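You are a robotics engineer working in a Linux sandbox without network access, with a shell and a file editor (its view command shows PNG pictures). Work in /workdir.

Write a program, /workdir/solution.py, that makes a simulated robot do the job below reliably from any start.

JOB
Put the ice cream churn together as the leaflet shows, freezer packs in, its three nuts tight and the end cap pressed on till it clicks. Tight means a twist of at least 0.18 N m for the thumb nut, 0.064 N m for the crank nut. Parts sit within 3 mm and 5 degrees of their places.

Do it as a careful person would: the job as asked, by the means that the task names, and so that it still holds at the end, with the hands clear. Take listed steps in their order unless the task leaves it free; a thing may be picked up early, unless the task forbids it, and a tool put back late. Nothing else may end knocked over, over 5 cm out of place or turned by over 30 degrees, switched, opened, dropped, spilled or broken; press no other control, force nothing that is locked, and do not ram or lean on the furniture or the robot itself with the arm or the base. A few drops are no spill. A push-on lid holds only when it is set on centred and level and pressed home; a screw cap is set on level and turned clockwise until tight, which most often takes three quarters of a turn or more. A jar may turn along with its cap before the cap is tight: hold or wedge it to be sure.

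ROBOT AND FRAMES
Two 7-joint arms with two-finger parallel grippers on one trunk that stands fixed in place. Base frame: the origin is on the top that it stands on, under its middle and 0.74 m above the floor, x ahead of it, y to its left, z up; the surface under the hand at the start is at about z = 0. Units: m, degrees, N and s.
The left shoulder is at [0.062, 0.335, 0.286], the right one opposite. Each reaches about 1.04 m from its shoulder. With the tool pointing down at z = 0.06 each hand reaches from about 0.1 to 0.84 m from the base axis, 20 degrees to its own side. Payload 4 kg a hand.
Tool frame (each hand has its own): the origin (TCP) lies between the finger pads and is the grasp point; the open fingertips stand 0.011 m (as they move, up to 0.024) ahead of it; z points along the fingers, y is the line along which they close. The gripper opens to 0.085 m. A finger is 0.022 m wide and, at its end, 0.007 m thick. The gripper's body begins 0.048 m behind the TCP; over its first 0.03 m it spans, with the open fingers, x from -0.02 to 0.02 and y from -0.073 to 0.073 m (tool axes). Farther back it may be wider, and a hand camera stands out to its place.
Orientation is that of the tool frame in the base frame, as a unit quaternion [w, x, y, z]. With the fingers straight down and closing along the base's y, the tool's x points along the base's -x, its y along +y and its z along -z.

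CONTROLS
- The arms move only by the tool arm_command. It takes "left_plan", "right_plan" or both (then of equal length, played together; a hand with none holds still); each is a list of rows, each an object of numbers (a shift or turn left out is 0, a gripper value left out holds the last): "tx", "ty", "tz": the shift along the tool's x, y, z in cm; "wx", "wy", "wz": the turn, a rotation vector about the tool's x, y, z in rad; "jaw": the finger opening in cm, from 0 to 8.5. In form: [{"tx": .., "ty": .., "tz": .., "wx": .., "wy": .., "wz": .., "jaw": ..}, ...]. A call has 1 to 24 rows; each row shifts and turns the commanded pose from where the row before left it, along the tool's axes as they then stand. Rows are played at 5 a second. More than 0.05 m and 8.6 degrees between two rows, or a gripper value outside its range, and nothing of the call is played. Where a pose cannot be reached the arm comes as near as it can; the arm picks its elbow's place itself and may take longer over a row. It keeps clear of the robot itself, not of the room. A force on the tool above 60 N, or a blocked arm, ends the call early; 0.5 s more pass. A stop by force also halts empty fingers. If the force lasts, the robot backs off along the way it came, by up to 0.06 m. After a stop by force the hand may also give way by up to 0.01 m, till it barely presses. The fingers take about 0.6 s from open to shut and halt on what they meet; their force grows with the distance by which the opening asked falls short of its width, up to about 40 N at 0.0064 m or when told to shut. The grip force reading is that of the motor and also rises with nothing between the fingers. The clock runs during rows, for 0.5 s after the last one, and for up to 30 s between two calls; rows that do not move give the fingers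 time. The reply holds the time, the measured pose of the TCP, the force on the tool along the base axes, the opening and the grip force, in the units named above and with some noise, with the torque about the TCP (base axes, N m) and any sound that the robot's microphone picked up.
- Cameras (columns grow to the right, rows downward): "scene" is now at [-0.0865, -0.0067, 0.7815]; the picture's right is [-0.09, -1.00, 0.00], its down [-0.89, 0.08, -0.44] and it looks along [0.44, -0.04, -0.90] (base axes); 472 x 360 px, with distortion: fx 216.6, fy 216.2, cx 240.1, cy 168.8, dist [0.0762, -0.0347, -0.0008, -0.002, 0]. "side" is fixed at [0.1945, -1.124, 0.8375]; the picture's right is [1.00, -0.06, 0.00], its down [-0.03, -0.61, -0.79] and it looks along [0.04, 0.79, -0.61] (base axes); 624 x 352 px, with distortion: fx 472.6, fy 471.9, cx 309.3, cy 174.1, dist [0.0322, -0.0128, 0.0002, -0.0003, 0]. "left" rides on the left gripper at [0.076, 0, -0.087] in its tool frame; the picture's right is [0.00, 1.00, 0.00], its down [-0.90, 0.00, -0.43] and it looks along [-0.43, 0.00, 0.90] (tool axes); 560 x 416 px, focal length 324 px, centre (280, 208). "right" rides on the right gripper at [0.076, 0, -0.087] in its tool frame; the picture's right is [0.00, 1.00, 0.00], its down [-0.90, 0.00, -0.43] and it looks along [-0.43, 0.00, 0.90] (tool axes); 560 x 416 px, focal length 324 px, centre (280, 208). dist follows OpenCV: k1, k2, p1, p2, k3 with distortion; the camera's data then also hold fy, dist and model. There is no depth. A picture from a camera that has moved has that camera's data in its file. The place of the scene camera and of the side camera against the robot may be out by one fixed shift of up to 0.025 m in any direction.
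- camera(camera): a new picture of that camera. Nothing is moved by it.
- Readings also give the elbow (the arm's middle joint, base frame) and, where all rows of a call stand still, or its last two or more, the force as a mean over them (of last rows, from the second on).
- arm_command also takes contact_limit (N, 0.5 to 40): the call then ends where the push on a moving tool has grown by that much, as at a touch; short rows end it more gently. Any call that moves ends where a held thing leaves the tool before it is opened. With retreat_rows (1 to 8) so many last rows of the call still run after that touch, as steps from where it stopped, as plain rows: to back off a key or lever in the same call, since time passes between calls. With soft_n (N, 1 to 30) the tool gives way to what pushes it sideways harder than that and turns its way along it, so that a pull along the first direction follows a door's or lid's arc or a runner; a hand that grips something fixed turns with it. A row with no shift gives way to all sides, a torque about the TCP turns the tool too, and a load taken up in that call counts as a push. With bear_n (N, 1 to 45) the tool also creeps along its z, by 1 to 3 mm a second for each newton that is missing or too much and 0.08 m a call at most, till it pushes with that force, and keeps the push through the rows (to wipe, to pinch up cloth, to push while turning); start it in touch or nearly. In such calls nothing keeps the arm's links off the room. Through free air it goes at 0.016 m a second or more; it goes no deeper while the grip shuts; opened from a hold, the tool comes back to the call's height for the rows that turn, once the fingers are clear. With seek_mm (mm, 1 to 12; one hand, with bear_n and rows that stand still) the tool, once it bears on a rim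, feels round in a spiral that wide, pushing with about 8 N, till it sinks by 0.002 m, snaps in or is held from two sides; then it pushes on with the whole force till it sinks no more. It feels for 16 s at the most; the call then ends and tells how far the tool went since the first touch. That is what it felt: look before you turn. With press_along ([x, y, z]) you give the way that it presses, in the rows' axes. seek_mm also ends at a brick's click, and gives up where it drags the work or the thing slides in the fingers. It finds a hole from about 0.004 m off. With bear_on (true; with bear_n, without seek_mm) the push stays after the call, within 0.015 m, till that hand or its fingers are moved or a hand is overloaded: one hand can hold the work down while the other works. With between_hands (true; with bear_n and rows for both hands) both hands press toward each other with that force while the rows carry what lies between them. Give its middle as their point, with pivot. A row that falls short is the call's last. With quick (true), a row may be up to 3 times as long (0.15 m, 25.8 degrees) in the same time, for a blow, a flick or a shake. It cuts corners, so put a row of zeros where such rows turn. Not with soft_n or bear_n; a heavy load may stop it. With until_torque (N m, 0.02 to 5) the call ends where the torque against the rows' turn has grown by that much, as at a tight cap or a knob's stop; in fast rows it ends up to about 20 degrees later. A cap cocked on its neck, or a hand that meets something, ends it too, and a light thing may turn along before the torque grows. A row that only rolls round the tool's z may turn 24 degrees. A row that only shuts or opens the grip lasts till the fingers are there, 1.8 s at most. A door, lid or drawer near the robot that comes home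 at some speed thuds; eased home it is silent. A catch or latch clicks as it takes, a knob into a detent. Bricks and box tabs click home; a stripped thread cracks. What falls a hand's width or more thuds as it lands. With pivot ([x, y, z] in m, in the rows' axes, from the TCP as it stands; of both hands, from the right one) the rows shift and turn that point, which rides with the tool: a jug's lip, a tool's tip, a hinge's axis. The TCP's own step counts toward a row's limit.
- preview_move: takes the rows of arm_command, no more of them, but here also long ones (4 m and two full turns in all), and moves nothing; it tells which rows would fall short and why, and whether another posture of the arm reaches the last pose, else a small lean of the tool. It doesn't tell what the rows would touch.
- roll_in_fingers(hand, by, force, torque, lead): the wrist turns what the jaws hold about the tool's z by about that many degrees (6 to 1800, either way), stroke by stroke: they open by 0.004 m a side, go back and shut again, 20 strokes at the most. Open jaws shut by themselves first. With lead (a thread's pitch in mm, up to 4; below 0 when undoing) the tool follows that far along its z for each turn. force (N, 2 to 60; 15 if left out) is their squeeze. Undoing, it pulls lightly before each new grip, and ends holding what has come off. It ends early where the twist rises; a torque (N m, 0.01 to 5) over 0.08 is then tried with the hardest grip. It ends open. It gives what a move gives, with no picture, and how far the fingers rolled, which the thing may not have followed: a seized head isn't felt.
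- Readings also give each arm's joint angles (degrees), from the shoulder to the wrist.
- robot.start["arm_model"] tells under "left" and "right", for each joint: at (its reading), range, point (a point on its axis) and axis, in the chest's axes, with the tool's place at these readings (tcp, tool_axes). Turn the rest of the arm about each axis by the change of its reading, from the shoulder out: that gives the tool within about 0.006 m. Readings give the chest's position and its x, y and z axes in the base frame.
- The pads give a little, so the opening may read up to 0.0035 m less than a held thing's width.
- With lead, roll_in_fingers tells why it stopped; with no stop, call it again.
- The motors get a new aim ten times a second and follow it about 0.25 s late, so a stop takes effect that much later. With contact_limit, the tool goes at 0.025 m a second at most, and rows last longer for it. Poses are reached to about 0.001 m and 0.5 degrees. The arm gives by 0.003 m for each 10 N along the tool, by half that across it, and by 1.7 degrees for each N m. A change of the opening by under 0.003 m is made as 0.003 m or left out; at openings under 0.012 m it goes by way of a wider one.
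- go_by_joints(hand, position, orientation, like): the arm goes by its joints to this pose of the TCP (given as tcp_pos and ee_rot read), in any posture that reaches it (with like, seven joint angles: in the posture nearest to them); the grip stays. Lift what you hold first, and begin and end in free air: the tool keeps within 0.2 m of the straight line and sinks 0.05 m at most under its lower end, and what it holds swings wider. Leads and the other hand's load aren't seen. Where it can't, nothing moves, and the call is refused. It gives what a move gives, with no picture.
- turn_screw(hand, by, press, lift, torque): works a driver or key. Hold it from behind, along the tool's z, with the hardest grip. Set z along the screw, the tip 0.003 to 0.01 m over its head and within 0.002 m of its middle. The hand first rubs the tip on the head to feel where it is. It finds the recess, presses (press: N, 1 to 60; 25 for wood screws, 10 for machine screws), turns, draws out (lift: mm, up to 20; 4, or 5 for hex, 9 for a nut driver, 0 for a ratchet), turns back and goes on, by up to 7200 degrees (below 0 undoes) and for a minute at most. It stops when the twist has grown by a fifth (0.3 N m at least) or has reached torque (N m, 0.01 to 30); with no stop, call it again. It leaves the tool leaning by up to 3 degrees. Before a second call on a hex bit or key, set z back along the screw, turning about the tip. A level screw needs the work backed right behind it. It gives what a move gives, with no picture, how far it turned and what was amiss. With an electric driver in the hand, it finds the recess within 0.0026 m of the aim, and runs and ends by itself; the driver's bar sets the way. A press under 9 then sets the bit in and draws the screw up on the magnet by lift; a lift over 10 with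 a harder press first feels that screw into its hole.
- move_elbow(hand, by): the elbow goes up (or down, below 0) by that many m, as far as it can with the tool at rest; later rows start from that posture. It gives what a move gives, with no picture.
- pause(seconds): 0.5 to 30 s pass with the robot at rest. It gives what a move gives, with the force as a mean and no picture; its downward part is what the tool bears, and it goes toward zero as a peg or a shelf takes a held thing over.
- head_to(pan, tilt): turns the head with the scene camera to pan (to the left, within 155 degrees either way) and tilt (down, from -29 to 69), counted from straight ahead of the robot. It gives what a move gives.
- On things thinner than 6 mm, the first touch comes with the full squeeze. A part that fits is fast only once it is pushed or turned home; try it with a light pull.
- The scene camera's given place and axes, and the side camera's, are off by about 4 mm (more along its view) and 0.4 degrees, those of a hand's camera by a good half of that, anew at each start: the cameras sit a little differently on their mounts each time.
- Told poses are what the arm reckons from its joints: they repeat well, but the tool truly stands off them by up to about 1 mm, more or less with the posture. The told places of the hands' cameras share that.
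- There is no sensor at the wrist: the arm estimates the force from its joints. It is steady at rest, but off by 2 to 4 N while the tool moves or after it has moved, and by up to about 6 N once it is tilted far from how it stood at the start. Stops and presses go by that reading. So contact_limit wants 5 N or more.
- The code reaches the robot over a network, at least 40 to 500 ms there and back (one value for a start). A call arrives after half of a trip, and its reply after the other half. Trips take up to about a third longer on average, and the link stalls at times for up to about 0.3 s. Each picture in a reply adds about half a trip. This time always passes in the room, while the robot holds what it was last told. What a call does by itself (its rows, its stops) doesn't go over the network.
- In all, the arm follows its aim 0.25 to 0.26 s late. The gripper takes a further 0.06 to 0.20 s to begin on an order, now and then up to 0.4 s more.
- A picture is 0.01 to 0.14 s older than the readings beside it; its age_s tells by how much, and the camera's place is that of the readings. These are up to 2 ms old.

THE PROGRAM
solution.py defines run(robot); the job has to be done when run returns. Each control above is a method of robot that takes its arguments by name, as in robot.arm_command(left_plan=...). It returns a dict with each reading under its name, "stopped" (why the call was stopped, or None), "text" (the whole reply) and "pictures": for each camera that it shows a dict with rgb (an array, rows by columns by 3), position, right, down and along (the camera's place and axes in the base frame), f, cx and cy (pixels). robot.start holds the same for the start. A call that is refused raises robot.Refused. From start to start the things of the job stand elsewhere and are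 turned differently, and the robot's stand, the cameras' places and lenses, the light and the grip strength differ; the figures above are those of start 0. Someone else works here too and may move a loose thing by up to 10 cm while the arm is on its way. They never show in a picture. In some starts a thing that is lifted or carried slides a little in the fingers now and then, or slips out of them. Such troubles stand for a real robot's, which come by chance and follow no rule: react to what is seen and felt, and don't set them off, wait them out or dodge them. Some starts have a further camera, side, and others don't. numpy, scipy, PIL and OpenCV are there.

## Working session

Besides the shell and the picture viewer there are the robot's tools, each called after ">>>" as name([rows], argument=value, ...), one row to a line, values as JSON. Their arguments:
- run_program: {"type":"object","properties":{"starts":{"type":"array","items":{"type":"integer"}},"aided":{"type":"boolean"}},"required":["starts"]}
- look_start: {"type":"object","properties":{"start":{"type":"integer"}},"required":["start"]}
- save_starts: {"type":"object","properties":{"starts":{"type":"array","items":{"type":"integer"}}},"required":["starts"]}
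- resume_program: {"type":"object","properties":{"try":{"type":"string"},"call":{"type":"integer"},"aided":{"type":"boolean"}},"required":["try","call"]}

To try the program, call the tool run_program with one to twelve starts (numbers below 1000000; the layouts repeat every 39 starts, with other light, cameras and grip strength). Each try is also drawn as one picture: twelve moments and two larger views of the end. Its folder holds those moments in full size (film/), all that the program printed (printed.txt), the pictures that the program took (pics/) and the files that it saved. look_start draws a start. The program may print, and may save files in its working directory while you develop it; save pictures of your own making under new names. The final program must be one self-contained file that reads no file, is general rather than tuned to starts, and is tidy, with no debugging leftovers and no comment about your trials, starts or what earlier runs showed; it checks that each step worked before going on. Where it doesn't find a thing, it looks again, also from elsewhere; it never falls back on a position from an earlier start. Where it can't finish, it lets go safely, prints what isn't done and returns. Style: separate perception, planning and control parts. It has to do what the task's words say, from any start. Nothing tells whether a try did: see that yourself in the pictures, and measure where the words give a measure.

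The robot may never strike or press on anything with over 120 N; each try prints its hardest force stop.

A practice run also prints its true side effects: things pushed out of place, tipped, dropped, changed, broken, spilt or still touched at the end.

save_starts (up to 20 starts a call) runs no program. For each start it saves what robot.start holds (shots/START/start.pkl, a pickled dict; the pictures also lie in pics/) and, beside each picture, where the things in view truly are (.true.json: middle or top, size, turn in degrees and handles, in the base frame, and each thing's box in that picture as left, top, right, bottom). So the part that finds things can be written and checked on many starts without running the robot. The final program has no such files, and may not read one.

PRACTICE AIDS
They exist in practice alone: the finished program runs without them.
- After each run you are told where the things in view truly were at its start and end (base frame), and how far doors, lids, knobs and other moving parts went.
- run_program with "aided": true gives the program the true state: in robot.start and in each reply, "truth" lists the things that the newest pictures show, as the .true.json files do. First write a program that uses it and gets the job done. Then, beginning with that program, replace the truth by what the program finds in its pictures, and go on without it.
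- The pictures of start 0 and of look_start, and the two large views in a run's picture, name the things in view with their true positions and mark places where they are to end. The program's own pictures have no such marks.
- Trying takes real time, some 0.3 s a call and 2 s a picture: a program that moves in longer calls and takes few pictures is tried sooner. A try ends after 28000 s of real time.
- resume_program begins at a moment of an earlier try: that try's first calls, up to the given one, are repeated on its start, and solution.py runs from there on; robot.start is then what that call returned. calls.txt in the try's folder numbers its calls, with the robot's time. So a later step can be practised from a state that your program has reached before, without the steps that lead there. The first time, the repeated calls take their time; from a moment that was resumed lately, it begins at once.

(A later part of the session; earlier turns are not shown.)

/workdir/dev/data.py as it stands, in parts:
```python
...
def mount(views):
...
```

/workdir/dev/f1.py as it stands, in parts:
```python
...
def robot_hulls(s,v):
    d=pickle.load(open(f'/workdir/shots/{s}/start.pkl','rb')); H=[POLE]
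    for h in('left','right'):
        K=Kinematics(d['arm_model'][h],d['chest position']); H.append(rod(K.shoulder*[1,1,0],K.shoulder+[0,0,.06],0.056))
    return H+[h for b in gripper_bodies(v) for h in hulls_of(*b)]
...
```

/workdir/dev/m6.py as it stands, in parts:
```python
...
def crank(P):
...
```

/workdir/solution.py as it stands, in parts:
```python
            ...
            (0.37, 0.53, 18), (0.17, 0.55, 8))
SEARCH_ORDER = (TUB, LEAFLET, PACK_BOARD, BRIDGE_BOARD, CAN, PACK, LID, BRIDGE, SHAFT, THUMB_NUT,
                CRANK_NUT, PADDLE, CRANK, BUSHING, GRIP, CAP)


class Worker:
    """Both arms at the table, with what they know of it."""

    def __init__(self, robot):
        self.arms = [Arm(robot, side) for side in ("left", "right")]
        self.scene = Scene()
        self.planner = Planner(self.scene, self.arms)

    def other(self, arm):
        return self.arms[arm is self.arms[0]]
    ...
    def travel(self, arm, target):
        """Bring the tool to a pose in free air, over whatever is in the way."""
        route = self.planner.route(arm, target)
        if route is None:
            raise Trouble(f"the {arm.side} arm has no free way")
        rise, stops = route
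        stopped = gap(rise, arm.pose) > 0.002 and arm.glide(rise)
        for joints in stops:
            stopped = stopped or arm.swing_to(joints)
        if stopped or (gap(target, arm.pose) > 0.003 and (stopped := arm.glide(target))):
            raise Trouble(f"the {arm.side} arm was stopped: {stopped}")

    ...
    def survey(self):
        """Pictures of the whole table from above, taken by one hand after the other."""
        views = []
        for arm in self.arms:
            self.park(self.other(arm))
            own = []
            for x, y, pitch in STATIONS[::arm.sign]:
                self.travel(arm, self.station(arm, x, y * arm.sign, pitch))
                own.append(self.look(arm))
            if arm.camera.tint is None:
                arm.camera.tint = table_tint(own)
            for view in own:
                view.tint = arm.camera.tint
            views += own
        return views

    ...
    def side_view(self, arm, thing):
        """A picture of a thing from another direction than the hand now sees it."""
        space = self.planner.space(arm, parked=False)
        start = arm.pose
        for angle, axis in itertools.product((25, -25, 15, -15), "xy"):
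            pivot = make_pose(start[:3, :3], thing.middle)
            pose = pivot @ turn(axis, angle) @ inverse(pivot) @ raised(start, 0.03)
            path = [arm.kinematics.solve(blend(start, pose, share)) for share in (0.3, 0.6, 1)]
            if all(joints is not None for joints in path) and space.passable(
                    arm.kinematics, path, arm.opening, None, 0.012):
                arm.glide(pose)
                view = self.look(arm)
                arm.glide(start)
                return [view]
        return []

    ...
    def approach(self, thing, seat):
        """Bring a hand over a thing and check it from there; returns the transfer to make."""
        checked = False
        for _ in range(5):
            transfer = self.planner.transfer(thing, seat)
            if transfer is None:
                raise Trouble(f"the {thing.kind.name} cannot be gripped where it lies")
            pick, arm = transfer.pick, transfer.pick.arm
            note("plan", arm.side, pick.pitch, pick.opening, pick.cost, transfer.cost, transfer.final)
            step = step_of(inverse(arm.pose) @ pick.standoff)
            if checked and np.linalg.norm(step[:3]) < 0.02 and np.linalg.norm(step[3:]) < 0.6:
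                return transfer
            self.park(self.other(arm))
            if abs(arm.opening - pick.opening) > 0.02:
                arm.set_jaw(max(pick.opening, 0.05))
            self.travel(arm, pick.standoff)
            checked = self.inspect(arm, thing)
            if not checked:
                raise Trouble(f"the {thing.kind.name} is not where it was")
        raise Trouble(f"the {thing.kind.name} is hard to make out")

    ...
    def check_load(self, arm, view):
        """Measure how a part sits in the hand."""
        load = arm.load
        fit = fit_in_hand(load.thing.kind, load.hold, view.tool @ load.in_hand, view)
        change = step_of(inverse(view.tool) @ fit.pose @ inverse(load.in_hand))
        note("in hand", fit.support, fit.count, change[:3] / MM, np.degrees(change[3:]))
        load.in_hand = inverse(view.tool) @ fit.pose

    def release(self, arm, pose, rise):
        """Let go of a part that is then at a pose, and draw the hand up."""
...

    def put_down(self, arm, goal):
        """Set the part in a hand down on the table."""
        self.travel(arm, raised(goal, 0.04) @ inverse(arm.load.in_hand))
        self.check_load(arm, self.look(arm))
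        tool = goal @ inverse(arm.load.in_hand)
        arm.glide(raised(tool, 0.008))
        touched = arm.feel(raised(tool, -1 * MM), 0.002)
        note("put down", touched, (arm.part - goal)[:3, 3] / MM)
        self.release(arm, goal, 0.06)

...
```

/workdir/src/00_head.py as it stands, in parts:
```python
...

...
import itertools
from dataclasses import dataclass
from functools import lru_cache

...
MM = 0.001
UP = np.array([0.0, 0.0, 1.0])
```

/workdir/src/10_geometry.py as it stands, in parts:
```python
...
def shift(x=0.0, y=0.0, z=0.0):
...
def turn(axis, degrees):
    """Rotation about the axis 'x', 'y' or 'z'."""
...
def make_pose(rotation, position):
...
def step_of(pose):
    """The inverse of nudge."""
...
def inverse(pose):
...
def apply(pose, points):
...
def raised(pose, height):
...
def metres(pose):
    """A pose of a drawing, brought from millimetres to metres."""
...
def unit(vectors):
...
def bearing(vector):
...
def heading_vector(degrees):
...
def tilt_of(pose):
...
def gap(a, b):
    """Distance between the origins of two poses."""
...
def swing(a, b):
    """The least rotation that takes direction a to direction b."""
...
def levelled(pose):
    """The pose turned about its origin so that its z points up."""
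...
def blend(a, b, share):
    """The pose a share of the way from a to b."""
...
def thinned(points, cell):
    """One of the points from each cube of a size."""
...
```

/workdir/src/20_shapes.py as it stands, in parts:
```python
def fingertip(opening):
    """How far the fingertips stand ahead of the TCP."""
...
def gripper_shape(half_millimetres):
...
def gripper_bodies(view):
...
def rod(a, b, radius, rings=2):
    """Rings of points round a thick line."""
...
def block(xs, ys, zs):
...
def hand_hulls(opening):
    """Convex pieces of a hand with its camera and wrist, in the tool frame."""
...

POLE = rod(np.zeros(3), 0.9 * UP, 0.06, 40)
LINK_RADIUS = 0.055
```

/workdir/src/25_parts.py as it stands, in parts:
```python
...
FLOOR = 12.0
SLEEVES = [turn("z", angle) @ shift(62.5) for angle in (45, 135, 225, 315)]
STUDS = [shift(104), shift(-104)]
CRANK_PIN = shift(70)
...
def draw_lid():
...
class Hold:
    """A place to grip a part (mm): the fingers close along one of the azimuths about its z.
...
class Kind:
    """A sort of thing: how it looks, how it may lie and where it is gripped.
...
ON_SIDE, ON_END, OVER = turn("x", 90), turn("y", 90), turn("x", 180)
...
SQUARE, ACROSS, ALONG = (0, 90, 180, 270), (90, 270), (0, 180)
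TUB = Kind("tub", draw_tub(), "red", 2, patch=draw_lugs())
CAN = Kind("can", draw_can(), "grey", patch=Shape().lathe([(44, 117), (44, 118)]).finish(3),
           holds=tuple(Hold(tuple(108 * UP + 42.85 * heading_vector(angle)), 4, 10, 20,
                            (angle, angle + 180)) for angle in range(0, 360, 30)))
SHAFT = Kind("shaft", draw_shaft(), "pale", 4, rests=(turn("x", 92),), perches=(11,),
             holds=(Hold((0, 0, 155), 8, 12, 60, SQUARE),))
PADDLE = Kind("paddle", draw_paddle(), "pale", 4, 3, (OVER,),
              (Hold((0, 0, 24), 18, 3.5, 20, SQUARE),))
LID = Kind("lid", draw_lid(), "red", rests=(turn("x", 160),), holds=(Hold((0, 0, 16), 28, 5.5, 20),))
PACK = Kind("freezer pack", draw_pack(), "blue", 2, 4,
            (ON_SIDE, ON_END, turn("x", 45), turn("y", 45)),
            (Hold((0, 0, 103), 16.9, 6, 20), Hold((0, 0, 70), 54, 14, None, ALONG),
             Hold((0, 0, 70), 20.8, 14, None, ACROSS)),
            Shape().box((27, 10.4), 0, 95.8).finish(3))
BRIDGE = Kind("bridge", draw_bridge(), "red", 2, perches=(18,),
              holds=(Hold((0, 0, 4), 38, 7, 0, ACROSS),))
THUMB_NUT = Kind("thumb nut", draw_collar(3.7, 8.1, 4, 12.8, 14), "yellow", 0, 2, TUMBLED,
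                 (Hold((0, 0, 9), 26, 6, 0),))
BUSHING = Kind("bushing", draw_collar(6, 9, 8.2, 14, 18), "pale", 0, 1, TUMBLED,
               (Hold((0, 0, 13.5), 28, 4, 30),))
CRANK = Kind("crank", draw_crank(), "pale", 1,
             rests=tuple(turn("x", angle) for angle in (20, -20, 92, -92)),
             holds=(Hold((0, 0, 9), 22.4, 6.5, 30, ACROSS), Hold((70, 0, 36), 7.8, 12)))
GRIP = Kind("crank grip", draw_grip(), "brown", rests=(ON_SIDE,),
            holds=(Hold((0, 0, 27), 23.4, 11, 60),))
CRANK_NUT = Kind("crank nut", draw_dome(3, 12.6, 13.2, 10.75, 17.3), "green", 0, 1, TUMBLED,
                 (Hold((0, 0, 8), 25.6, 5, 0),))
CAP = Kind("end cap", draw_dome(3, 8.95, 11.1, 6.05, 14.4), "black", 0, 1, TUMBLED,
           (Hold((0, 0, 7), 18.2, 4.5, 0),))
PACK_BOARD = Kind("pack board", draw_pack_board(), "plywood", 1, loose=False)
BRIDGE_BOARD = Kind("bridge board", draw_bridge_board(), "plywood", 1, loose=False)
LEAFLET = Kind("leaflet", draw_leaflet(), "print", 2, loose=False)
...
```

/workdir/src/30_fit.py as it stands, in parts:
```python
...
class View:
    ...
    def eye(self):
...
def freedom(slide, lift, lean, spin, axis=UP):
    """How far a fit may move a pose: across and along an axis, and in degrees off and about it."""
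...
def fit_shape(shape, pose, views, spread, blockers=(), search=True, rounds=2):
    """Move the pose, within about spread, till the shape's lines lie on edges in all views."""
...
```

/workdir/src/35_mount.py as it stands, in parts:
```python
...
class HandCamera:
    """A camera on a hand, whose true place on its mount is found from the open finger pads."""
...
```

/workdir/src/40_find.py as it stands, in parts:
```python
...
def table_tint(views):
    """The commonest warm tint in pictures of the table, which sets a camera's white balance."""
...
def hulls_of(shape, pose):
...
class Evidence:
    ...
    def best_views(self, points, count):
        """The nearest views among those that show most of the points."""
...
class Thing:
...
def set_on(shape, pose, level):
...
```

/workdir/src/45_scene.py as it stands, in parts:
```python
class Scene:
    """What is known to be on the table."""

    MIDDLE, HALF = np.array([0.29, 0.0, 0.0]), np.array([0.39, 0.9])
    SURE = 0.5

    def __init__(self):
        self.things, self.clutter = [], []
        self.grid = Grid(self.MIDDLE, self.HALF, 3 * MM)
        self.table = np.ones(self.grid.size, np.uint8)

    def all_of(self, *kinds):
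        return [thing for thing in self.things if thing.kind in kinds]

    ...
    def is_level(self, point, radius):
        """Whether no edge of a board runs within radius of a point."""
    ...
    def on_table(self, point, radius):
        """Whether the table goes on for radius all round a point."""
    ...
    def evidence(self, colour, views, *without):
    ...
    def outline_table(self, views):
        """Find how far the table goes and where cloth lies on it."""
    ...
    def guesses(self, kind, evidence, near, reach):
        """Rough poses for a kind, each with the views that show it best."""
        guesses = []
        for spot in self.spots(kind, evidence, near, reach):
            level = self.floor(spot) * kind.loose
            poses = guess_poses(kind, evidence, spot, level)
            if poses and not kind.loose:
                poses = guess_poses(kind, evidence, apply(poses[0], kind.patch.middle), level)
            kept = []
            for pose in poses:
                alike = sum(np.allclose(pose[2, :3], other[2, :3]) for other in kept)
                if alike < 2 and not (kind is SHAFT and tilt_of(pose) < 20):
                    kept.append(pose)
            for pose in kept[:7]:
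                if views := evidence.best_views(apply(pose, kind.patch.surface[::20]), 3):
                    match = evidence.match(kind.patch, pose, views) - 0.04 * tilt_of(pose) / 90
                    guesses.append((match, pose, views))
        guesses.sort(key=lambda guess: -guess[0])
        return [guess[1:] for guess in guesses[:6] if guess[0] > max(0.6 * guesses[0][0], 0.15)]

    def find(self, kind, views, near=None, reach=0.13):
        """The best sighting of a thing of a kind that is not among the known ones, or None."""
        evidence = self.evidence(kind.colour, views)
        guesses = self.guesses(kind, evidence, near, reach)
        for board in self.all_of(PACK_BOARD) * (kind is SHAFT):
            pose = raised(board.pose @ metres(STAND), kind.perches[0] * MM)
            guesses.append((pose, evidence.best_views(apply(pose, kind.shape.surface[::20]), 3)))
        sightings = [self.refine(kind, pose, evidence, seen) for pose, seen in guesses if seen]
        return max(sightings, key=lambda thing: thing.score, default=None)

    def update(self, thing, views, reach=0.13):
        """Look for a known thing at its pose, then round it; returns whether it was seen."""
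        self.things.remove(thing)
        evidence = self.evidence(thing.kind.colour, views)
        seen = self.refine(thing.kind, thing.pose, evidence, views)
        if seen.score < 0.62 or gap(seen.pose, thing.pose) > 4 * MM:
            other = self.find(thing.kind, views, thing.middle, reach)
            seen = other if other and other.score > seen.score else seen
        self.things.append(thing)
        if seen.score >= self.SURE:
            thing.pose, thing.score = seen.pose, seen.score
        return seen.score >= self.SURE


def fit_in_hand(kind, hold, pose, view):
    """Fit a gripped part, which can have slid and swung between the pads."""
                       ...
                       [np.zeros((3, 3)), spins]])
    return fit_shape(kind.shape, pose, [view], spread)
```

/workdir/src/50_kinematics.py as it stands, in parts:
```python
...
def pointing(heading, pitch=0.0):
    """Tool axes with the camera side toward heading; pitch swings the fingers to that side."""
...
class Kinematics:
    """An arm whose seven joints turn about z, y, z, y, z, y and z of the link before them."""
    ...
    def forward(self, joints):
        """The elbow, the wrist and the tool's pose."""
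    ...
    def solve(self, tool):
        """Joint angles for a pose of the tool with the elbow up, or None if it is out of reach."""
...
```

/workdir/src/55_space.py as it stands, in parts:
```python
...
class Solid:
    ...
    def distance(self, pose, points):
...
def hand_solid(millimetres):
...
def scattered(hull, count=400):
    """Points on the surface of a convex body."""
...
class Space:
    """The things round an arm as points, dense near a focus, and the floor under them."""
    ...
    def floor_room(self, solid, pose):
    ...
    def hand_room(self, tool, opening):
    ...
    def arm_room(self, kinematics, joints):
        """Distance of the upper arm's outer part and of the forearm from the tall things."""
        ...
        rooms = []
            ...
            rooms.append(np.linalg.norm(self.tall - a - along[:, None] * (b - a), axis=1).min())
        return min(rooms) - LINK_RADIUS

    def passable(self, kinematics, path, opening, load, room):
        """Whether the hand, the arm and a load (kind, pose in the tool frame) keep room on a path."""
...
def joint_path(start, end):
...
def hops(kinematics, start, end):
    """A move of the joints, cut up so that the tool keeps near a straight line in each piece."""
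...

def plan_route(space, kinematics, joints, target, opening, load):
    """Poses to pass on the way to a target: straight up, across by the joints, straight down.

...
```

```bash
cd /workdir; cp -r src tmp/src_old; python - <<'E'
def sub(p,a,b,cnt=1):
    s=open(p).read(); assert a in s,(p,a); open(p,'w').write(s.replace(a,b,cnt))
sub('src/20_shapes.py','''POLE = rod(np.zeros(3), 0.9 * UP, 0.06, 40)
LINK_RADIUS = 0.055''','''MAST = [rod(np.zeros(3), 0.1 * UP, 0.055, 8), block((-110, 0, 85), (-35, 0, 35), (70, 100, 135)),
        rod(np.array([-0.02, 0, 0.1]), np.array([-0.1, 0, 0.85]), 0.05, 40)]
LINK_RADIUS = 0.053
WALL = 0.76''')
sub('src/25_parts.py','Hold((0, 0, 4), 38, 7, 0, ACROSS)','Hold((0, 0, 4), 38, 7, 38, ACROSS)')
sub('src/25_parts.py','''            (Hold((0, 0, 103), 16.9, 6, 20), Hold((0, 0, 70), 54, 14, None, ALONG),
             Hold((0, 0, 70), 20.8, 14, None, ACROSS)),''','''            (Hold((0, 0, 103), 16.9, 6, 20), Hold((0, 0, 70), 20.8, 14, None, ACROSS),
             *(Hold((0, 0, z), 54, 14, None, ALONG) for z in (80, 55, 25))),''')
sub('src/25_parts.py','''LID = Kind("lid", draw_lid(), "red", rests=(turn("x", 160),), holds=(Hold((0, 0, 16), 28, 5.5, 20),))''','''LID = Kind("lid", draw_lid(), "red", rests=(turn("x", 160),),
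           holds=(Hold((0, 0, 16), 28, 5.5, 20),))''')
# scene
sub('src/45_scene.py','''        self.things, self.clutter = [], []
''','''        self.things, self.clutter, self.ghosts = [], [], []
''')
sub('src/45_scene.py','''        guesses = []
        for spot in self.spots(kind, evidence, near, reach):
            level''','''        guesses, spots = [], self.spots(kind, evidence, near, reach)
        if kind is TUB:
            poses = [shift(*(a + b)[:2] / 2) @ turn("z", bearing(a - b))
                     for a, b in itertools.combinations(spots, 2)
                     if abs(np.linalg.norm(a - b) - gap(*STUDS) * MM) < 0.03]
            return [(pose, evidence.best_views(apply(pose, kind.shape.coarse), 3)) for pose in poses]
        for spot in spots:
            level''')
sub('src/45_scene.py','''        return max(sightings, key=lambda thing: thing.score, default=None)
''','''        for thing, ghost in itertools.product(sightings, self.ghosts):
            thing.score -= 0.1 * (ghost.kind is kind and gap(ghost.pose, thing.pose) < 0.015)
        return max(sightings, key=lambda thing: thing.score, default=None)

    def stock(self, views):
        """Add all that the views show and that is not known yet; doubtful things go last."""
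        for least in (0.6, 0.55, self.LIKELY):
            for kind in SEARCH_ORDER:
                for _ in range(kind.count - len(self.all_of(kind))):
                    thing = self.find(kind, views)
                    if not thing or thing.score < (least if kind.shape.radius < 0.05 else self.LIKELY):
                        break
                    self.things.append(thing)
        for board, bridge in itertools.product(self.all_of(BRIDGE_BOARD), self.all_of(BRIDGE)):
            if apply(inverse(board.pose), bridge.middle)[1] < 0:
                board.pose = board.pose @ turn("z", 180)
''')
sub('src/45_scene.py','for least in (0.6, 0.55, self.LIKELY):','for least in (0.55, self.LIKELY):')
sub('src/45_scene.py','''                    if not thing or thing.score < (least if kind.shape.radius < 0.05 else self.LIKELY):
''','''                    small = kind.shape.radius < 0.05
                    if not thing or thing.score < (least if small else self.LIKELY):
''')
sub('src/45_scene.py','    SURE = 0.5\n','    SURE, LIKELY = 0.5, 0.42\n')
sub('src/45_scene.py','''        if seen.score >= self.SURE:
            thing.pose, thing.score = seen.pose, seen.score
        return seen.score >= self.SURE
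''','''        expected = np.linalg.norm(seen.middle - thing.middle) < 4 * MM
        if seen.score < (self.LIKELY if expected else self.SURE):
            return False
        thing.pose, thing.score = seen.pose, seen.score
        return True
''')
sub('src/45_scene.py','''def fit_in_hand(kind, hold, pose, view):''','''def fit_in_hand(kind, hold, pose, view, blockers):''')
sub('src/45_scene.py','''    return fit_shape(kind.shape, pose, [view], spread)
''','''    near, far = (fit_shape(kind.shape, pose, [view], wider * spread, blockers) for wider in (1, 3))
    return far if far.support > near.support + 0.06 else near
''')
s=open('src/25_parts.py').read()
s+='''SEARCH_ORDER = (TUB, LEAFLET, PACK_BOARD, BRIDGE_BOARD, CAN, PACK, LID, BRIDGE, SHAFT, THUMB_NUT,
                CRANK_NUT, PADDLE, CRANK, BUSHING, GRIP, CAP)
'''
open('src/25_parts.py','w').write(s)
# space
s=open('src/55_space.py').read()
s=s.replace('''        return min(rooms) - LINK_RADIUS

    def passable''','''        return min(*rooms, WALL - wrist[0]) - LINK_RADIUS

    def passable''')
s=s[:s.index('def plan_route(')]+'''class Router:
    """Finds ways for an arm: straight up, across by the joints and straight down again."""

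    TOP = 0.5

    def __init__(self, space, kinematics, opening, load):
        self.space, self.kinematics, self.opening, self.load = space, kinematics, opening, load

    def is_free(self, a, b, room):
        return self.space.passable(self.kinematics, joint_path(a, b), self.opening, self.load, room)

    def rises(self, joints):
        """Postures that the hand passes on its way straight up, as (height, joints)."""
        tool = self.kinematics.forward(joints)[2]
        least = min(self.space.hand_room(tool, self.opening), 0.003) - 0.002
        found = [(tool[2, 3], joints)]
        for rise in np.arange(0.03, self.TOP - tool[2, 3], 0.03):
            above = self.kinematics.solve(raised(tool, rise))
            if above is None or self.space.hand_room(raised(tool, rise), self.opening) < least:
                break
            found.append((tool[2, 3] + rise, above))
        return found

    def across(self, starts, ends, room):
        """The lowest free move between two columns of postures, or None."""
        tried = set()
        for height in sorted(height for height, _ in starts + ends):
            pair = tuple(max(sum(z <= height for z, _ in column) - 1, 0) for column in (starts, ends))
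            stops = [starts[pair[0]][1], ends[pair[1]][1]]
            if pair not in tried and self.is_free(*stops, room):
                return stops
            tried.add(pair)
        return None

    def climb(self, column, room):
        """A free move from a column of postures to one high above the table, or None."""
        foot = self.kinematics.shoulder * [1, 1, 0]
        angle = bearing(self.kinematics.forward(column[0][1])[2][:3, 3] - foot)
        for (_, low), aside, reach in itertools.product(column, (0, 30, -30), (0.33, 0.45)):
            place = foot + reach * heading_vector(angle + aside) + 0.42 * UP
            high = self.kinematics.solve(shift(*place) @ pointing(angle + aside))
            if high is not None and self.is_free(low, high := np.r_[high[:6], low[6]], room):
                return [low, high]
        return None

    def route(self, joints, target):
        """The pose to rise to and the postures to swing through toward a target, or None."""
        end = self.kinematics.solve(target)
        if end is None:
            return None
        starts, ends = self.rises(joints), self.rises(end)
        for room in (0.02, 0.008, 0.002):
            stops = self.across(starts, ends, room)
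            if not stops and (out := self.climb(starts, room)) and (back := self.climb(ends, room)):
                stops = out + back[::-1] if self.is_free(out[1], back[1], room) else None
            if stops:
                return self.kinematics.forward(stops[0])[2], [
                    hop for a, b in zip(stops, stops[1:]) for hop in hops(self.kinematics, a, b)]
        return None
'''
open('src/55_space.py','w').write(s)
E
cat > src/60_grasp.py <<'E'


# ======================================================================================
# Planning: where to grip a part and how to bring it to its place
# ======================================================================================

PITCHES = (0, 10, -10, 20, -20, 30, -30, 38, -38, 45, -45, 52, -52, 60, -60, 75, -75, 90, -90)
STANDOFF = 0.07


def grasp_pose(hold, azimuth, pitch):
    """The tool in a part's frame, set so that the pads' lowest corner is at the hold's depth."""
    side = 1 if pitch >= 0 else -1
    corner = shift(-side * 11 * MM, 0, fingertip(hold.width * MM))
    aside = -side * (11 - abs(pitch) * 19 / 90) * heading_vector(azimuth + 90)
    point = (np.array(hold.point) + aside - hold.depth * UP) * MM
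    return shift(*point) @ pointing(azimuth + 90, pitch) @ inverse(corner)


def squared(thing):
    """A thing's pose, with the y of a round one made level."""
    if thing.kind.turns or tilt_of(thing.pose) < 1:
        return thing.pose
    return thing.pose @ turn("z", bearing(thing.pose[2, :2]))


def crowding(room):
    return (max(0.012 - room, 0) / 0.004) ** 2


def cheapest(options):
    return min(filter(None, options), key=lambda option: option.cost, default=None)


@dataclass
class Pick:
    """A way for an arm to grip a part that lies at a pose."""

    arm: object
    hold: Hold
    pitch: float
    part: np.ndarray
    tool: np.ndarray
    opening: float = 0.0
    cost: float = 0.0

    @property
    def in_hand(self):
        return inverse(self.tool) @ self.part

    @property
    def final(self):
        return self.hold.slant is not None and abs(self.pitch) <= self.hold.slant

    @property
    def standoff(self):
        return self.tool @ shift(z=-STANDOFF)


@dataclass
class Goals:
    """Poses to which a part may be brought from rise above; final if they are in the churn.

    The hand has to be free to roll by each of the rolls there.
    """

    poses: list
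    rise: float = 0.05
    final: bool = False
    rolls: tuple = (0,)


@dataclass
class Transfer:
    """A pick of a thing and the pose, one of some goals, to which it brings the thing."""

    thing: Thing
    pick: Pick
    goals: Goals
    goal: np.ndarray
    cost: float


@dataclass
class Seat:
    """The place of a part on the one that carries it; heights are in mm above that place.

    The part meets the first thing at entry, is clear of the churn at clear and is let go at drop.
    yaws are the turns about z that fit, aside is how far the hand stands back to see the seat
    and twist is the torque to which a nut is tightened.
    """

    kind: Kind
    carrier: Kind
    offset: np.ndarray
    entry: float
    clear: float
    yaws: tuple = tuple(range(0, 360, 15))
    drop: float = 0.0
    aside: float = 0.0
    twist: float = 0.0
    parent: Thing = None
    arms: tuple = ()

    @property
    def pose(self):
        return self.parent.pose @ metres(self.offset)

    @property
    def goals(self):
        return Goals([self.pose @ shift(z=self.drop * MM) @ turn("z", yaw) for yaw in self.yaws],
                     (self.clear - self.drop) * MM, True,
                     (0, 45, -45, 90, -90) if self.twist else (0,))

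    def nearest(self, pose):
        """The place of release that takes the least turn from a pose of the part."""
        goals = self.goals.poses
        if self.kind.turns:
            return max(goals, key=lambda goal: goal[:3, 0] @ pose[:3, 0])
        return make_pose(swing(pose[:3, 2], goals[0][:3, 2])[:3, :3] @ pose[:3, :3], goals[0][:3, 3])


class Planner:
    """Chooses arms, grasps and routes in a scene."""

    GOOD = 12

    def __init__(self, scene, arms):
        self.scene, self.arms, self.failures = scene, arms, []

    def other(self, arm):
        return self.arms[arm is self.arms[0]]

    def avoid(self, arm, tool):
        """Make a pose that did not work dearer for an arm."""
        self.failures.append((arm, tool))

    def space(self, arm, focus=None, without=(), posture=None, extra=()):
        """What surrounds an arm, with the other one parked or in a given posture."""
        other = self.other(arm)
        hulls = other.hulls(other.parking_joints if posture is None else posture)
        fixtures = [*MAST, scattered(MAST[1]), arm.hulls()[0], *hulls[:3], *extra,
                    *(scattered(hull, 40) for hull in hulls[3:])]
        things = [thing for thing in self.scene.things if thing not in without]
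        return Space(self.scene, things, fixtures, focus)

    def route(self, arm, target):
        """A way for an arm from where it is now."""
        space = self.space(arm, posture=self.other(arm).joints)
        return Router(space, arm.kinematics, arm.opening, arm.burden).route(arm.joints, target)

    def reach_cost(self, arm, space, poses):
        """The cost of an arm's postures along straight moves through poses, or None."""
        postures = [arm.kinematics.solve(pose) for pose in poses]
        if any(joints is None for joints in postures) or np.ptp(postures, axis=0).max() > 60:
            return None
        room = space.arm_room(arm.kinematics, postures[0])
        if room < 0.008:
            return None
        travel = abs(postures[0] - arm.joints) @ [2, 1, 0, 1, 1, 1, 0.5] / 500
        failures = sum(who is arm and gap(tool, poses[0]) < 0.015
                       and np.trace(tool[:3, :3].T @ poses[0][:3, :3]) > 2.92
                       for who, tool in self.failures)
        strain = max(map(arm.kinematics.strain, postures))
        return 2 * strain + crowding(room / 3) + travel + 7 * failures

    def picks(self, thing, arms, final):
        """The ways to grip a thing, cheapest first; with final, only those fit for assembly."""
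        part, picks = squared(thing), []
        own = apply(part, thing.kind.shape.fine)
        for arm in arms:
            space = self.space(arm, apply(part, np.array(thing.kind.holds[0].point) * MM), [thing])
            for hold in thing.kind.holds:
                for azimuth, pitch in itertools.product(hold.azimuths, PITCHES):
                    pick = Pick(arm, hold, pitch, part, part @ grasp_pose(hold, azimuth, pitch))
                    if (pick.final or not final) and self._make_room(pick, space, own):
                        picks.append(pick)
        return sorted(picks, key=lambda pick: pick.cost)

    def _make_room(self, pick, space, own):
        """Raise a pick clear of the floor and choose its opening; False if it cannot be made."""
        hold, slope = pick.hold, 180 - tilt_of(pick.tool)
        if slope > 62 or abs(pick.tool[2, 1]) > 0.45:
            return False
        cost = self.reach_cost(pick.arm, space, [pick.tool, pick.standoff, raised(pick.tool, 0.06)])
        if cost is None:
            return False
        shut, wide = (hand_solid(round(hold.width + extra)) for extra in (0, 14))
        lift = max(1.2 * MM - min(space.floor_room(hand, pick.tool) for hand in (shut, wide)), 0)
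        if lift > 8 * MM or lift * abs(pick.part[2, 2]) > 0.6 * hold.depth * MM:
            return False
        pick.tool = raised(pick.tool, lift)
        way = [pick.tool @ shift(z=-back) for back in (0, 0.02, 0.045, STANDOFF)]
        options = []
        for extra in (14, 8):
            opening = (hold.width + extra) * MM
            room = min(space.hand_room(pose, opening) for pose in [*way, raised(pick.tool, 0.04)])
            options.append((crowding(room) + (extra < 10), room, opening))
            if room > 0.008:
                break
        crowd, room, pick.opening = min(options)
        pick.cost = cost + crowd + lift / (2.5 * MM) + abs(pick.pitch) / 12 + (slope / 40) ** 2
        return room > 1.5 * MM and hand_solid(round(hold.width + 8)).distance(pick.tool, own) > 0

    def best_goal(self, arm, space, in_hand, width, goals):
        """The cheapest of the goals for a held part, as (cost, pose), or None."""
        options = []
        for index, goal in enumerate(goals.poses):
            tool = goal @ inverse(in_hand)
            if tilt_of(tool) > 115:
                cost = self.reach_cost(arm, space, [tool, raised(tool, goals.rise)])
                if cost is not None:
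                    roll = abs(arm.kinematics.solve(tool)[6]) + max(goals.rolls)
                    options.append((cost + max(roll - 160, 0) / 10, index, tool))
        best = None
        for cost, index, tool in sorted(options):
            if best and cost > best[0]:
                break
            low = min(space.hand_room(tool @ turn("z", roll), width + 7 * MM) for roll in goals.rolls)
            high = min(space.hand_room(raised(tool, up), width + 7 * MM) for up in (0.008, 0.025, 0.05))
            floor = space.floor_room(hand_solid(round(width / MM)), tool)
            cost += crowding(high) / 2
            if min(low, high) > 1.2 * MM and floor > 0.5 * MM and (not best or cost < best[0]):
                best = cost, goals.poses[index]
        return best

    def _best_transfer(self, thing, picks, goals):
        focus = apply(goals.poses[0], np.array(thing.kind.holds[0].point) * MM)
        spaces = {arm: self.space(arm, focus, [thing]) for arm in self.arms}
        best = None
        for pick in picks:
            if best and pick.cost > best.cost - 1:
                break
            found = self.best_goal(pick.arm, spaces[pick.arm], pick.in_hand, pick.hold.width * MM,
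                                   goals)
            if found and (not best or pick.cost + found[0] < best.cost):
                best = Transfer(thing, pick, goals, found[1], pick.cost + found[0])
        return best

    def finishers(self, seat):
        """The arms that could fit a part into its seat."""
        hold = seat.kind.holds[0]
        focus = apply(seat.pose, np.array(hold.point) * MM)
        grasps = [inverse(grasp_pose(hold, hold.azimuths[0], pitch))
                  for pitch in PITCHES if abs(pitch) <= hold.slant]
        spaces = {arm: self.space(arm, focus) for arm in seat.arms or self.arms}
        return tuple(arm for arm, space in spaces.items() if any(
            self.best_goal(arm, space, grasp, hold.width * MM, seat.goals) for grasp in grasps))

    def direct(self, thing, seat):
        """The best transfer of a thing straight to its seat, or None."""
        return self._best_transfer(thing, self.picks(thing, seat.arms, True), seat.goals)

    def free_spots(self, thing, givers, takers):
        """Level places with room for a thing, in easy reach of a giving and of a taking arm."""
        scene, radius = self.scene, thing.kind.shape.radius
        points = self.space(self.arms[0], without=[thing]).points
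        tree = cKDTree(points[points[:, 2] < 0.2, :2])
        spots = []
        for x, y in itertools.product(np.arange(0.13, 0.56, 0.02), np.arange(-0.7, 0.71, 0.02)):
            spot = np.array([x, y, 0])
            room = tree.query(spot[:2])[0] - radius
            if room > 0.025 and scene.on_table(spot, radius + 0.05) and scene.is_level(
                    spot, radius + 0.015):
                strain = sum(min(max(abs(np.hypot(*(spot - arm.kinematics.shoulder)[:2]) - 0.46)
                                     - 0.16, 0) for arm in arms) for arms in (givers, takers))
                cost = 40 * max(0.09 - room, 0) + 2 * np.linalg.norm(spot - thing.middle)
                spots.append((cost + 30 * strain, spot + scene.floor(spot) * UP))
        kept = []
        for _, spot in sorted(spots, key=lambda spot: spot[0]):
            if all(np.linalg.norm(spot - other) > 0.06 for other in kept):
                kept.append(spot)
        return kept[:14]

    @staticmethod
    def goals_at(kind, spot, rest, yaws=range(0, 360, 20)):
        """The poses of a part that rests on a spot."""
        middle = shift(*-apply(rest, kind.shape.middle)) @ rest
        return Goals([set_on(kind.shape, shift(*spot) @ turn("z", yaw) @ middle, spot[2])
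                      for yaw in yaws])

    @staticmethod
    def _afterwards(transfer, plan, seat):
        """What a plan gives for a thing once it has been transferred."""
        thing = transfer.thing
        before, thing.pose = thing.pose, transfer.goal
        onward = plan(thing, seat)
        thing.pose = before
        return onward

    def stand_up(self, thing, seat):
        """A transfer to a spot on the table from which a thing can go to its seat, or None."""
        picks = [pick for pick in self.picks(thing, self.arms, False) if abs(pick.pitch) < 65]
        if not picks or thing.kind is SHAFT:
            return None
        options = []
        for spot in self.free_spots(thing, {pick.arm for pick in picks}, seat.arms):
            transfer = self._best_transfer(thing, picks, self.goals_at(thing.kind, spot, np.eye(4)))
            if transfer and (onward := self._afterwards(transfer, self.direct, seat)):
                transfer.cost += onward.cost
                options.append(transfer)
                if len(options) > 2 or transfer.cost < picks[0].cost + 7:
                    break
        return cheapest(options)

    def lay_down(self, thing, seat):
        """A transfer that lays a thing where it can be taken up better, or None."""
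        picks = self.picks(thing, self.arms, False)
        if not picks:
            return None
        lying = abs(tilt_of(thing.pose) - 90) < 10
        rest = make_pose(squared(thing)[:3, :3], 0) if lying else ON_SIDE
        plan = self.direct if thing.kind is SHAFT else self.stand_up
        for spot in self.free_spots(thing, {pick.arm for pick in picks}, self.arms)[:5]:
            options = [self._best_transfer(thing, picks, self.goals_at(
                thing.kind, spot, rest, (yaw, yaw + 20, yaw + 40))) for yaw in range(0, 360, 60)]
            for transfer in sorted(filter(None, options), key=lambda option: option.cost):
                if self._afterwards(transfer, plan, seat):
                    return transfer
        return None

    def _choose(self, things, seat):
        direct = cheapest(self.direct(thing, seat) for thing in things)
        if direct and direct.cost < self.GOOD:
            return direct
        return (cheapest([direct, *(self.stand_up(thing, seat) for thing in things)])
                or cheapest(self.lay_down(thing, seat) for thing in things))

    def _has_routes(self, transfer):
        """Whether the arm can get to both ends of a transfer; an end that is shut in is avoided."""
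        pick, arm = transfer.pick, transfer.pick.arm
        router = Router(self.space(arm, without=[transfer.thing]), arm.kinematics,
                        pick.hold.width * MM, (transfer.thing.kind, pick.in_hand))
        goal = transfer.goal @ inverse(pick.in_hand)
        for tool, start in ((pick.tool, pick.tool), (goal, raised(goal, transfer.goals.rise))):
            joints = arm.kinematics.solve(start)
            if joints is None or not router.climb(router.rises(joints), 0.002):
                self.avoid(arm, tool)
                return False
        return True

    def transfer(self, things, seat):
        """The next move for one of some things: to the seat or else to a better spot; or None."""
        for _ in range(8):
            transfer = self._choose(things, seat)
            if transfer is None or self._has_routes(transfer):
                return transfer
        return None

    def spot_for_load(self, arm):
        """A pose on the table in which an arm can leave what it holds, or None."""
        load = arm.load
        thing = Thing(load.thing.kind, arm.part)
        rests = [np.eye(4)] * (thing.kind is not SHAFT) + [ON_SIDE, ON_END, ON_SIDE.T, ON_END.T]
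        for rest, spot in itertools.product(rests, self.free_spots(thing, [arm], [arm])):
            goals = self.goals_at(thing.kind, spot, rest)
            space = self.space(arm, spot)
            if found := self.best_goal(arm, space, load.in_hand, load.hold.width * MM, goals):
                return found[1]
        return None

    def steadying(self, turner, crank):
        """How the other arm can hold the grip of a crank at a pose while one arm turns its nut."""
        holder, hold = self.other(turner), GRIP.holds[0]
        heading = bearing(crank[:3, 3] - turner.kinematics.shoulder)
        turning = shift(*crank[:3, 3] + 0.035 * UP) @ pointing(heading)
        posture = turner.kinematics.solve(turning)
        if posture is None:
            return None
        hand = thinned(np.concatenate([scattered(hull, 60) for hull in hand_hulls(0.04)]), 0.015)
        swept = np.concatenate([apply(turning @ turn("z", roll), hand) for roll in range(0, 360, 12)])
        grip = crank @ metres(CRANK_PIN @ shift(z=8))
        space = self.space(holder, grip[:3, 3], self.scene.all_of(CRANK, GRIP), posture,
                           [thinned(np.r_[swept, swept + 0.03 * UP], 0.008)])
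        picks = []
        for offset, slope, side in itertools.product(range(-45, 46, 15), (55, 65, 75, 85), (1, -1)):
            tool = grip @ grasp_pose(hold, offset + 90 * side, slope * side)
            pick = Pick(holder, hold, slope * side, grip, tool, (hold.width + 14) * MM)
            cost = self.reach_cost(holder, space, [tool, pick.standoff, raised(pick.standoff, 0.06)])
            room = cost is not None and min(space.hand_room(pose, pick.opening)
                                            for pose in (tool, pick.standoff))
            if room > 0.008:
                pick.cost = cost + crowding(room / 2) + (offset / 30) ** 2
                picks.append(pick)
        return cheapest(picks)
E
cat > src/70_arm.py <<'E'


# ======================================================================================
# Control: moves of one arm
# ======================================================================================

class Trouble(Exception):
    """A step did not go as planned."""


def poses_between(start, target, pace):
    """Even steps from one pose to another."""
    angle = np.degrees(np.linalg.norm(step_of(inverse(start) @ target)[3:]))
    count = int(max(gap(start, target) / pace, angle / 8)) + 1
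    return [blend(start, target, (index + 1) / count) for index in range(count)]


def row_of(start, target):
    step = step_of(inverse(start) @ target) * [100, 100, 100, 1, 1, 1]
    return dict(zip(("tx", "ty", "tz", "wx", "wy", "wz"), step.tolist()))


@dataclass
class Load:
    """A thing in a hand, with its pose in the tool frame."""

    thing: Thing
    hold: Hold
    in_hand: np.ndarray


class Arm:
    """An arm with its hand and its camera."""

    def __init__(self, robot, side):
        self.robot, self.side, self.readings = robot, side, robot.start
        self.sign = 1 if side == "left" else -1
        self.kinematics = Kinematics(robot.start["arm_model"][side], robot.start["chest position"])
        self.camera = HandCamera(robot.start["pictures"][side], self.pose, self.opening)
        self.parking = shift(0.24, 0.66 * self.sign, 0.38) @ pointing(62 * self.sign)
        self.parking_joints = self.kinematics.solve(self.parking)
        self.load, self.lost = None, None

    @property
    def pose(self):
        w, x, y, z = self.readings[self.side + "_ee_rot"]
        return make_pose(Rotation.from_quat([x, y, z, w]).as_matrix(),
                         self.readings[self.side + "_tcp_pos"])

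    @property
    def joints(self):
        return np.array(self.readings[self.side + "_joint angles"])

    @property
    def opening(self):
        return self.readings[self.side + "_width"]

    @property
    def burden(self):
        return self.load and (self.load.thing.kind, self.load.in_hand)

    @property
    def part(self):
        """The pose of the part in the hand."""
        return self.pose @ self.load.in_hand

    def hulls(self, joints=None):
        return self.kinematics.hulls(self.joints if joints is None else joints, self.opening)

    def look(self):
        picture = self.robot.camera(camera=self.side)["pictures"][self.side]
        return self.camera.view(picture, self.opening)

    def call(self, control, **arguments):
        """Use a control of the robot and keep its readings; returns why it stopped, or None."""
        try:
            self.readings = control(**arguments)
        except self.robot.Refused as refusal:
            raise Trouble(f"the {self.side} arm refused a move: {refusal}") from refusal
        stopped = self.readings["stopped"]
        if self.load and ("left the tool" in (stopped or "")
                          or self.opening < (self.load.hold.width - 3.2) * MM):
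            self.lost, self.load = Thing(self.load.thing.kind, self.part), None
            raise Trouble(f"the {self.lost.kind.name} slipped out of the fingers")
        return stopped

    def play(self, rows, **options):
        """Play rows of any number; returns why they were stopped, or None."""
        for first in range(0, len(rows), 24):
            plan = {self.side + "_plan": rows[first:first + 24]}
            if stopped := self.call(self.robot.arm_command, **plan, **options):
                return stopped
        return None

    def _line(self, target, pace):
        """Rows for a straight move that eases into its end."""
        poses = [self.pose, *poses_between(self.pose, target, pace)]
        if gap(*poses[-2:]) > 0.012:
            poses[-1:] = [blend(*poses[-2:], share) for share in (0.6, 0.9, 1)]
        return [row_of(a, b) for a, b in zip(poses, poses[1:])]

    def glide(self, target, jaw=None):
        """Move on a straight line through free air."""
        rows = self._line(target, 0.03)
        if jaw is not None:
            rows[0]["jaw"] = jaw * 100
        if stopped := self.play(rows):
            raise Trouble(f"the {self.side} arm was stopped: {stopped}")

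    def feel(self, target, pace=0.005):
        """Move gently toward a pose; returns whether something was touched."""
        return bool(self.play(self._line(target, pace), contact_limit=7))

    def set_jaw(self, opening):
        self.play([{"jaw": float(np.clip(opening * 100, 0, 8.5))}])

    def swing_to(self, joints):
        """Move by the joints to a posture."""
        target = self.kinematics.forward(joints)[2]
        x, y, z, w = Rotation.from_matrix(target[:3, :3]).as_quat().tolist()
        if stopped := self.call(self.robot.go_by_joints, hand=self.side, like=joints.tolist(),
                                position=target[:3, 3].tolist(), orientation=[w, x, y, z]):
            raise Trouble(f"the {self.side} arm was stopped: {stopped}")

    def press(self, force, **options):
        """Push straight down with a force; returns whether a click was heard."""
        down = (-self.pose[2, :3]).tolist()
        self.play([{"tz": 0}] * 10, bear_n=force, press_along=down, **options)
        return "click" in self.readings["text"]

    def roll(self, degrees, **options):
        """Turn a nut between the fingers; returns whether the torque asked for was reached."""
        lead = float(np.sign(degrees))
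        stopped = self.call(self.robot.roll_in_fingers, hand=self.side, by=degrees, lead=lead,
                            **options)
        return "torque asked for" in (stopped or "")
E
cat > src/75_worker.py <<'E'


# ======================================================================================
# Control: looking, travelling, gripping and putting down
# ======================================================================================

# Where a hand's camera stands for a survey: x, y toward the arm's own side, and the pitch.
STATIONS = ((0.23, 0.10, 15), (0.42, 0.10, 20), (0.44, 0.33, 20), (0.28, 0.30, 5),
            (0.37, 0.53, 18), (0.17, 0.55, 8))
FURTHER_STATIONS = ((0.15, 0.02, 12), (0.33, -0.02, 15), (0.50, 0.22, 15), (0.33, 0.20, 5),
                    (0.47, 0.48, 15), (0.27, 0.46, 0), (0.28, 0.68, 15), (0.08, 0.60, 5))


class Worker:
    """Both arms at the table, with what they know of it."""

    def __init__(self, robot):
        self.arms = [Arm(robot, side) for side in ("left", "right")]
        self.scene = Scene()
        self.planner = Planner(self.scene, self.arms)
        self.other = self.planner.other

    def look(self, arm):
        view = arm.look()
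        view.tint = arm.camera.tint
        view.robot = [*MAST, *arm.hulls()[:2], *self.other(arm).hulls(),
                      *hulls_of(*gripper_bodies(view)[0])]
        if arm.load:
            view.robot += hulls_of(arm.load.thing.kind.shape, view.tool @ arm.load.in_hand)
        return view

    def travel(self, arm, target):
        """Bring the tool to a pose in free air, over whatever is in the way."""
        route = self.planner.route(arm, target)
        if route is None:
            raise Trouble(f"the {arm.side} arm has no free way")
        rise, stops = route
        if gap(rise, arm.kinematics.forward(arm.joints)[2]) > 0.002:
            arm.glide(raised(arm.pose, rise[2, 3] - arm.pose[2, 3]))
        for joints in stops:
            arm.swing_to(joints)
        if gap(target, arm.pose) > 0.003:
            arm.glide(target)
        if gap(target, arm.pose) > 0.01:
            raise Trouble(f"the {arm.side} arm fell short")

    def park(self, arm):
        if gap(arm.pose, arm.parking) > 0.03:
            self.travel(arm, arm.parking)

    def view_from(self, arm, x, y, pitch, height=0.46):
        """A picture with the hand's camera over a point, or None if it cannot get there."""
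        axes = pointing(bearing(np.array([x, y]) - arm.kinematics.shoulder[:2]), pitch)
        target = shift(*([x, y, height] - apply(axes, arm.camera.mount[:3, 3]))) @ axes
        if self.planner.route(arm, target) is None:
            return None
        self.travel(arm, target)
        return self.look(arm)

    def survey(self, stations):
        """Pictures of the whole table from above, taken by one hand after the other."""
        views = []
        for arm in self.arms:
            self.park(self.other(arm))
            arm.set_jaw(0.085)
            own = [view for x, y, pitch in stations[::arm.sign]
                   if (view := self.view_from(arm, x, y * arm.sign, pitch))]
            if arm.camera.tint is None:
                arm.camera.tint = table_tint(own)
            for view in own:
                view.tint = arm.camera.tint
            views += own
        return views

    def overlook(self, arm, point):
        """Pictures of the surroundings of a point, from above and from several sides."""
        views = []
        for angle in range(0, 360, 90):
            x, y, _ = point + 0.09 * heading_vector(angle)
            if view := self.view_from(arm, x, y, 18, 0.42):
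                views.append(view)
        return views

    def take_stock(self):
        """Find the table and all things on it."""
        views = self.survey(STATIONS)
        self.scene.outline_table(views)
        self.scene.stock(views)
        if any(len(self.scene.all_of(kind)) < kind.count for kind in SEARCH_ORDER):
            self.scene.stock(views + self.survey(FURTHER_STATIONS))

    def search(self, kind, arm=None, near=None):
        """Look for a missing thing: round a point if one is given, and then everywhere."""
        if arm:
            thing = self.scene.find(kind, self.overlook(arm, near), near, 0.25)
            if thing and thing.score >= Scene.SURE:
                self.scene.things.append(thing)
                return
        views = []
        for stations, least in ((STATIONS, 0.6), (FURTHER_STATIONS, Scene.LIKELY)):
            views += self.survey(stations)
            thing = self.scene.find(kind, views)
            if thing and thing.score >= least:
                self.scene.things.append(thing)
                return
        raise Trouble(f"the {kind.name} is nowhere to be seen")

    def side_view(self, arm, thing):
        """A picture of a thing from another direction than the hand now sees it."""
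        space = self.planner.space(arm, posture=self.other(arm).joints)
        start = arm.pose
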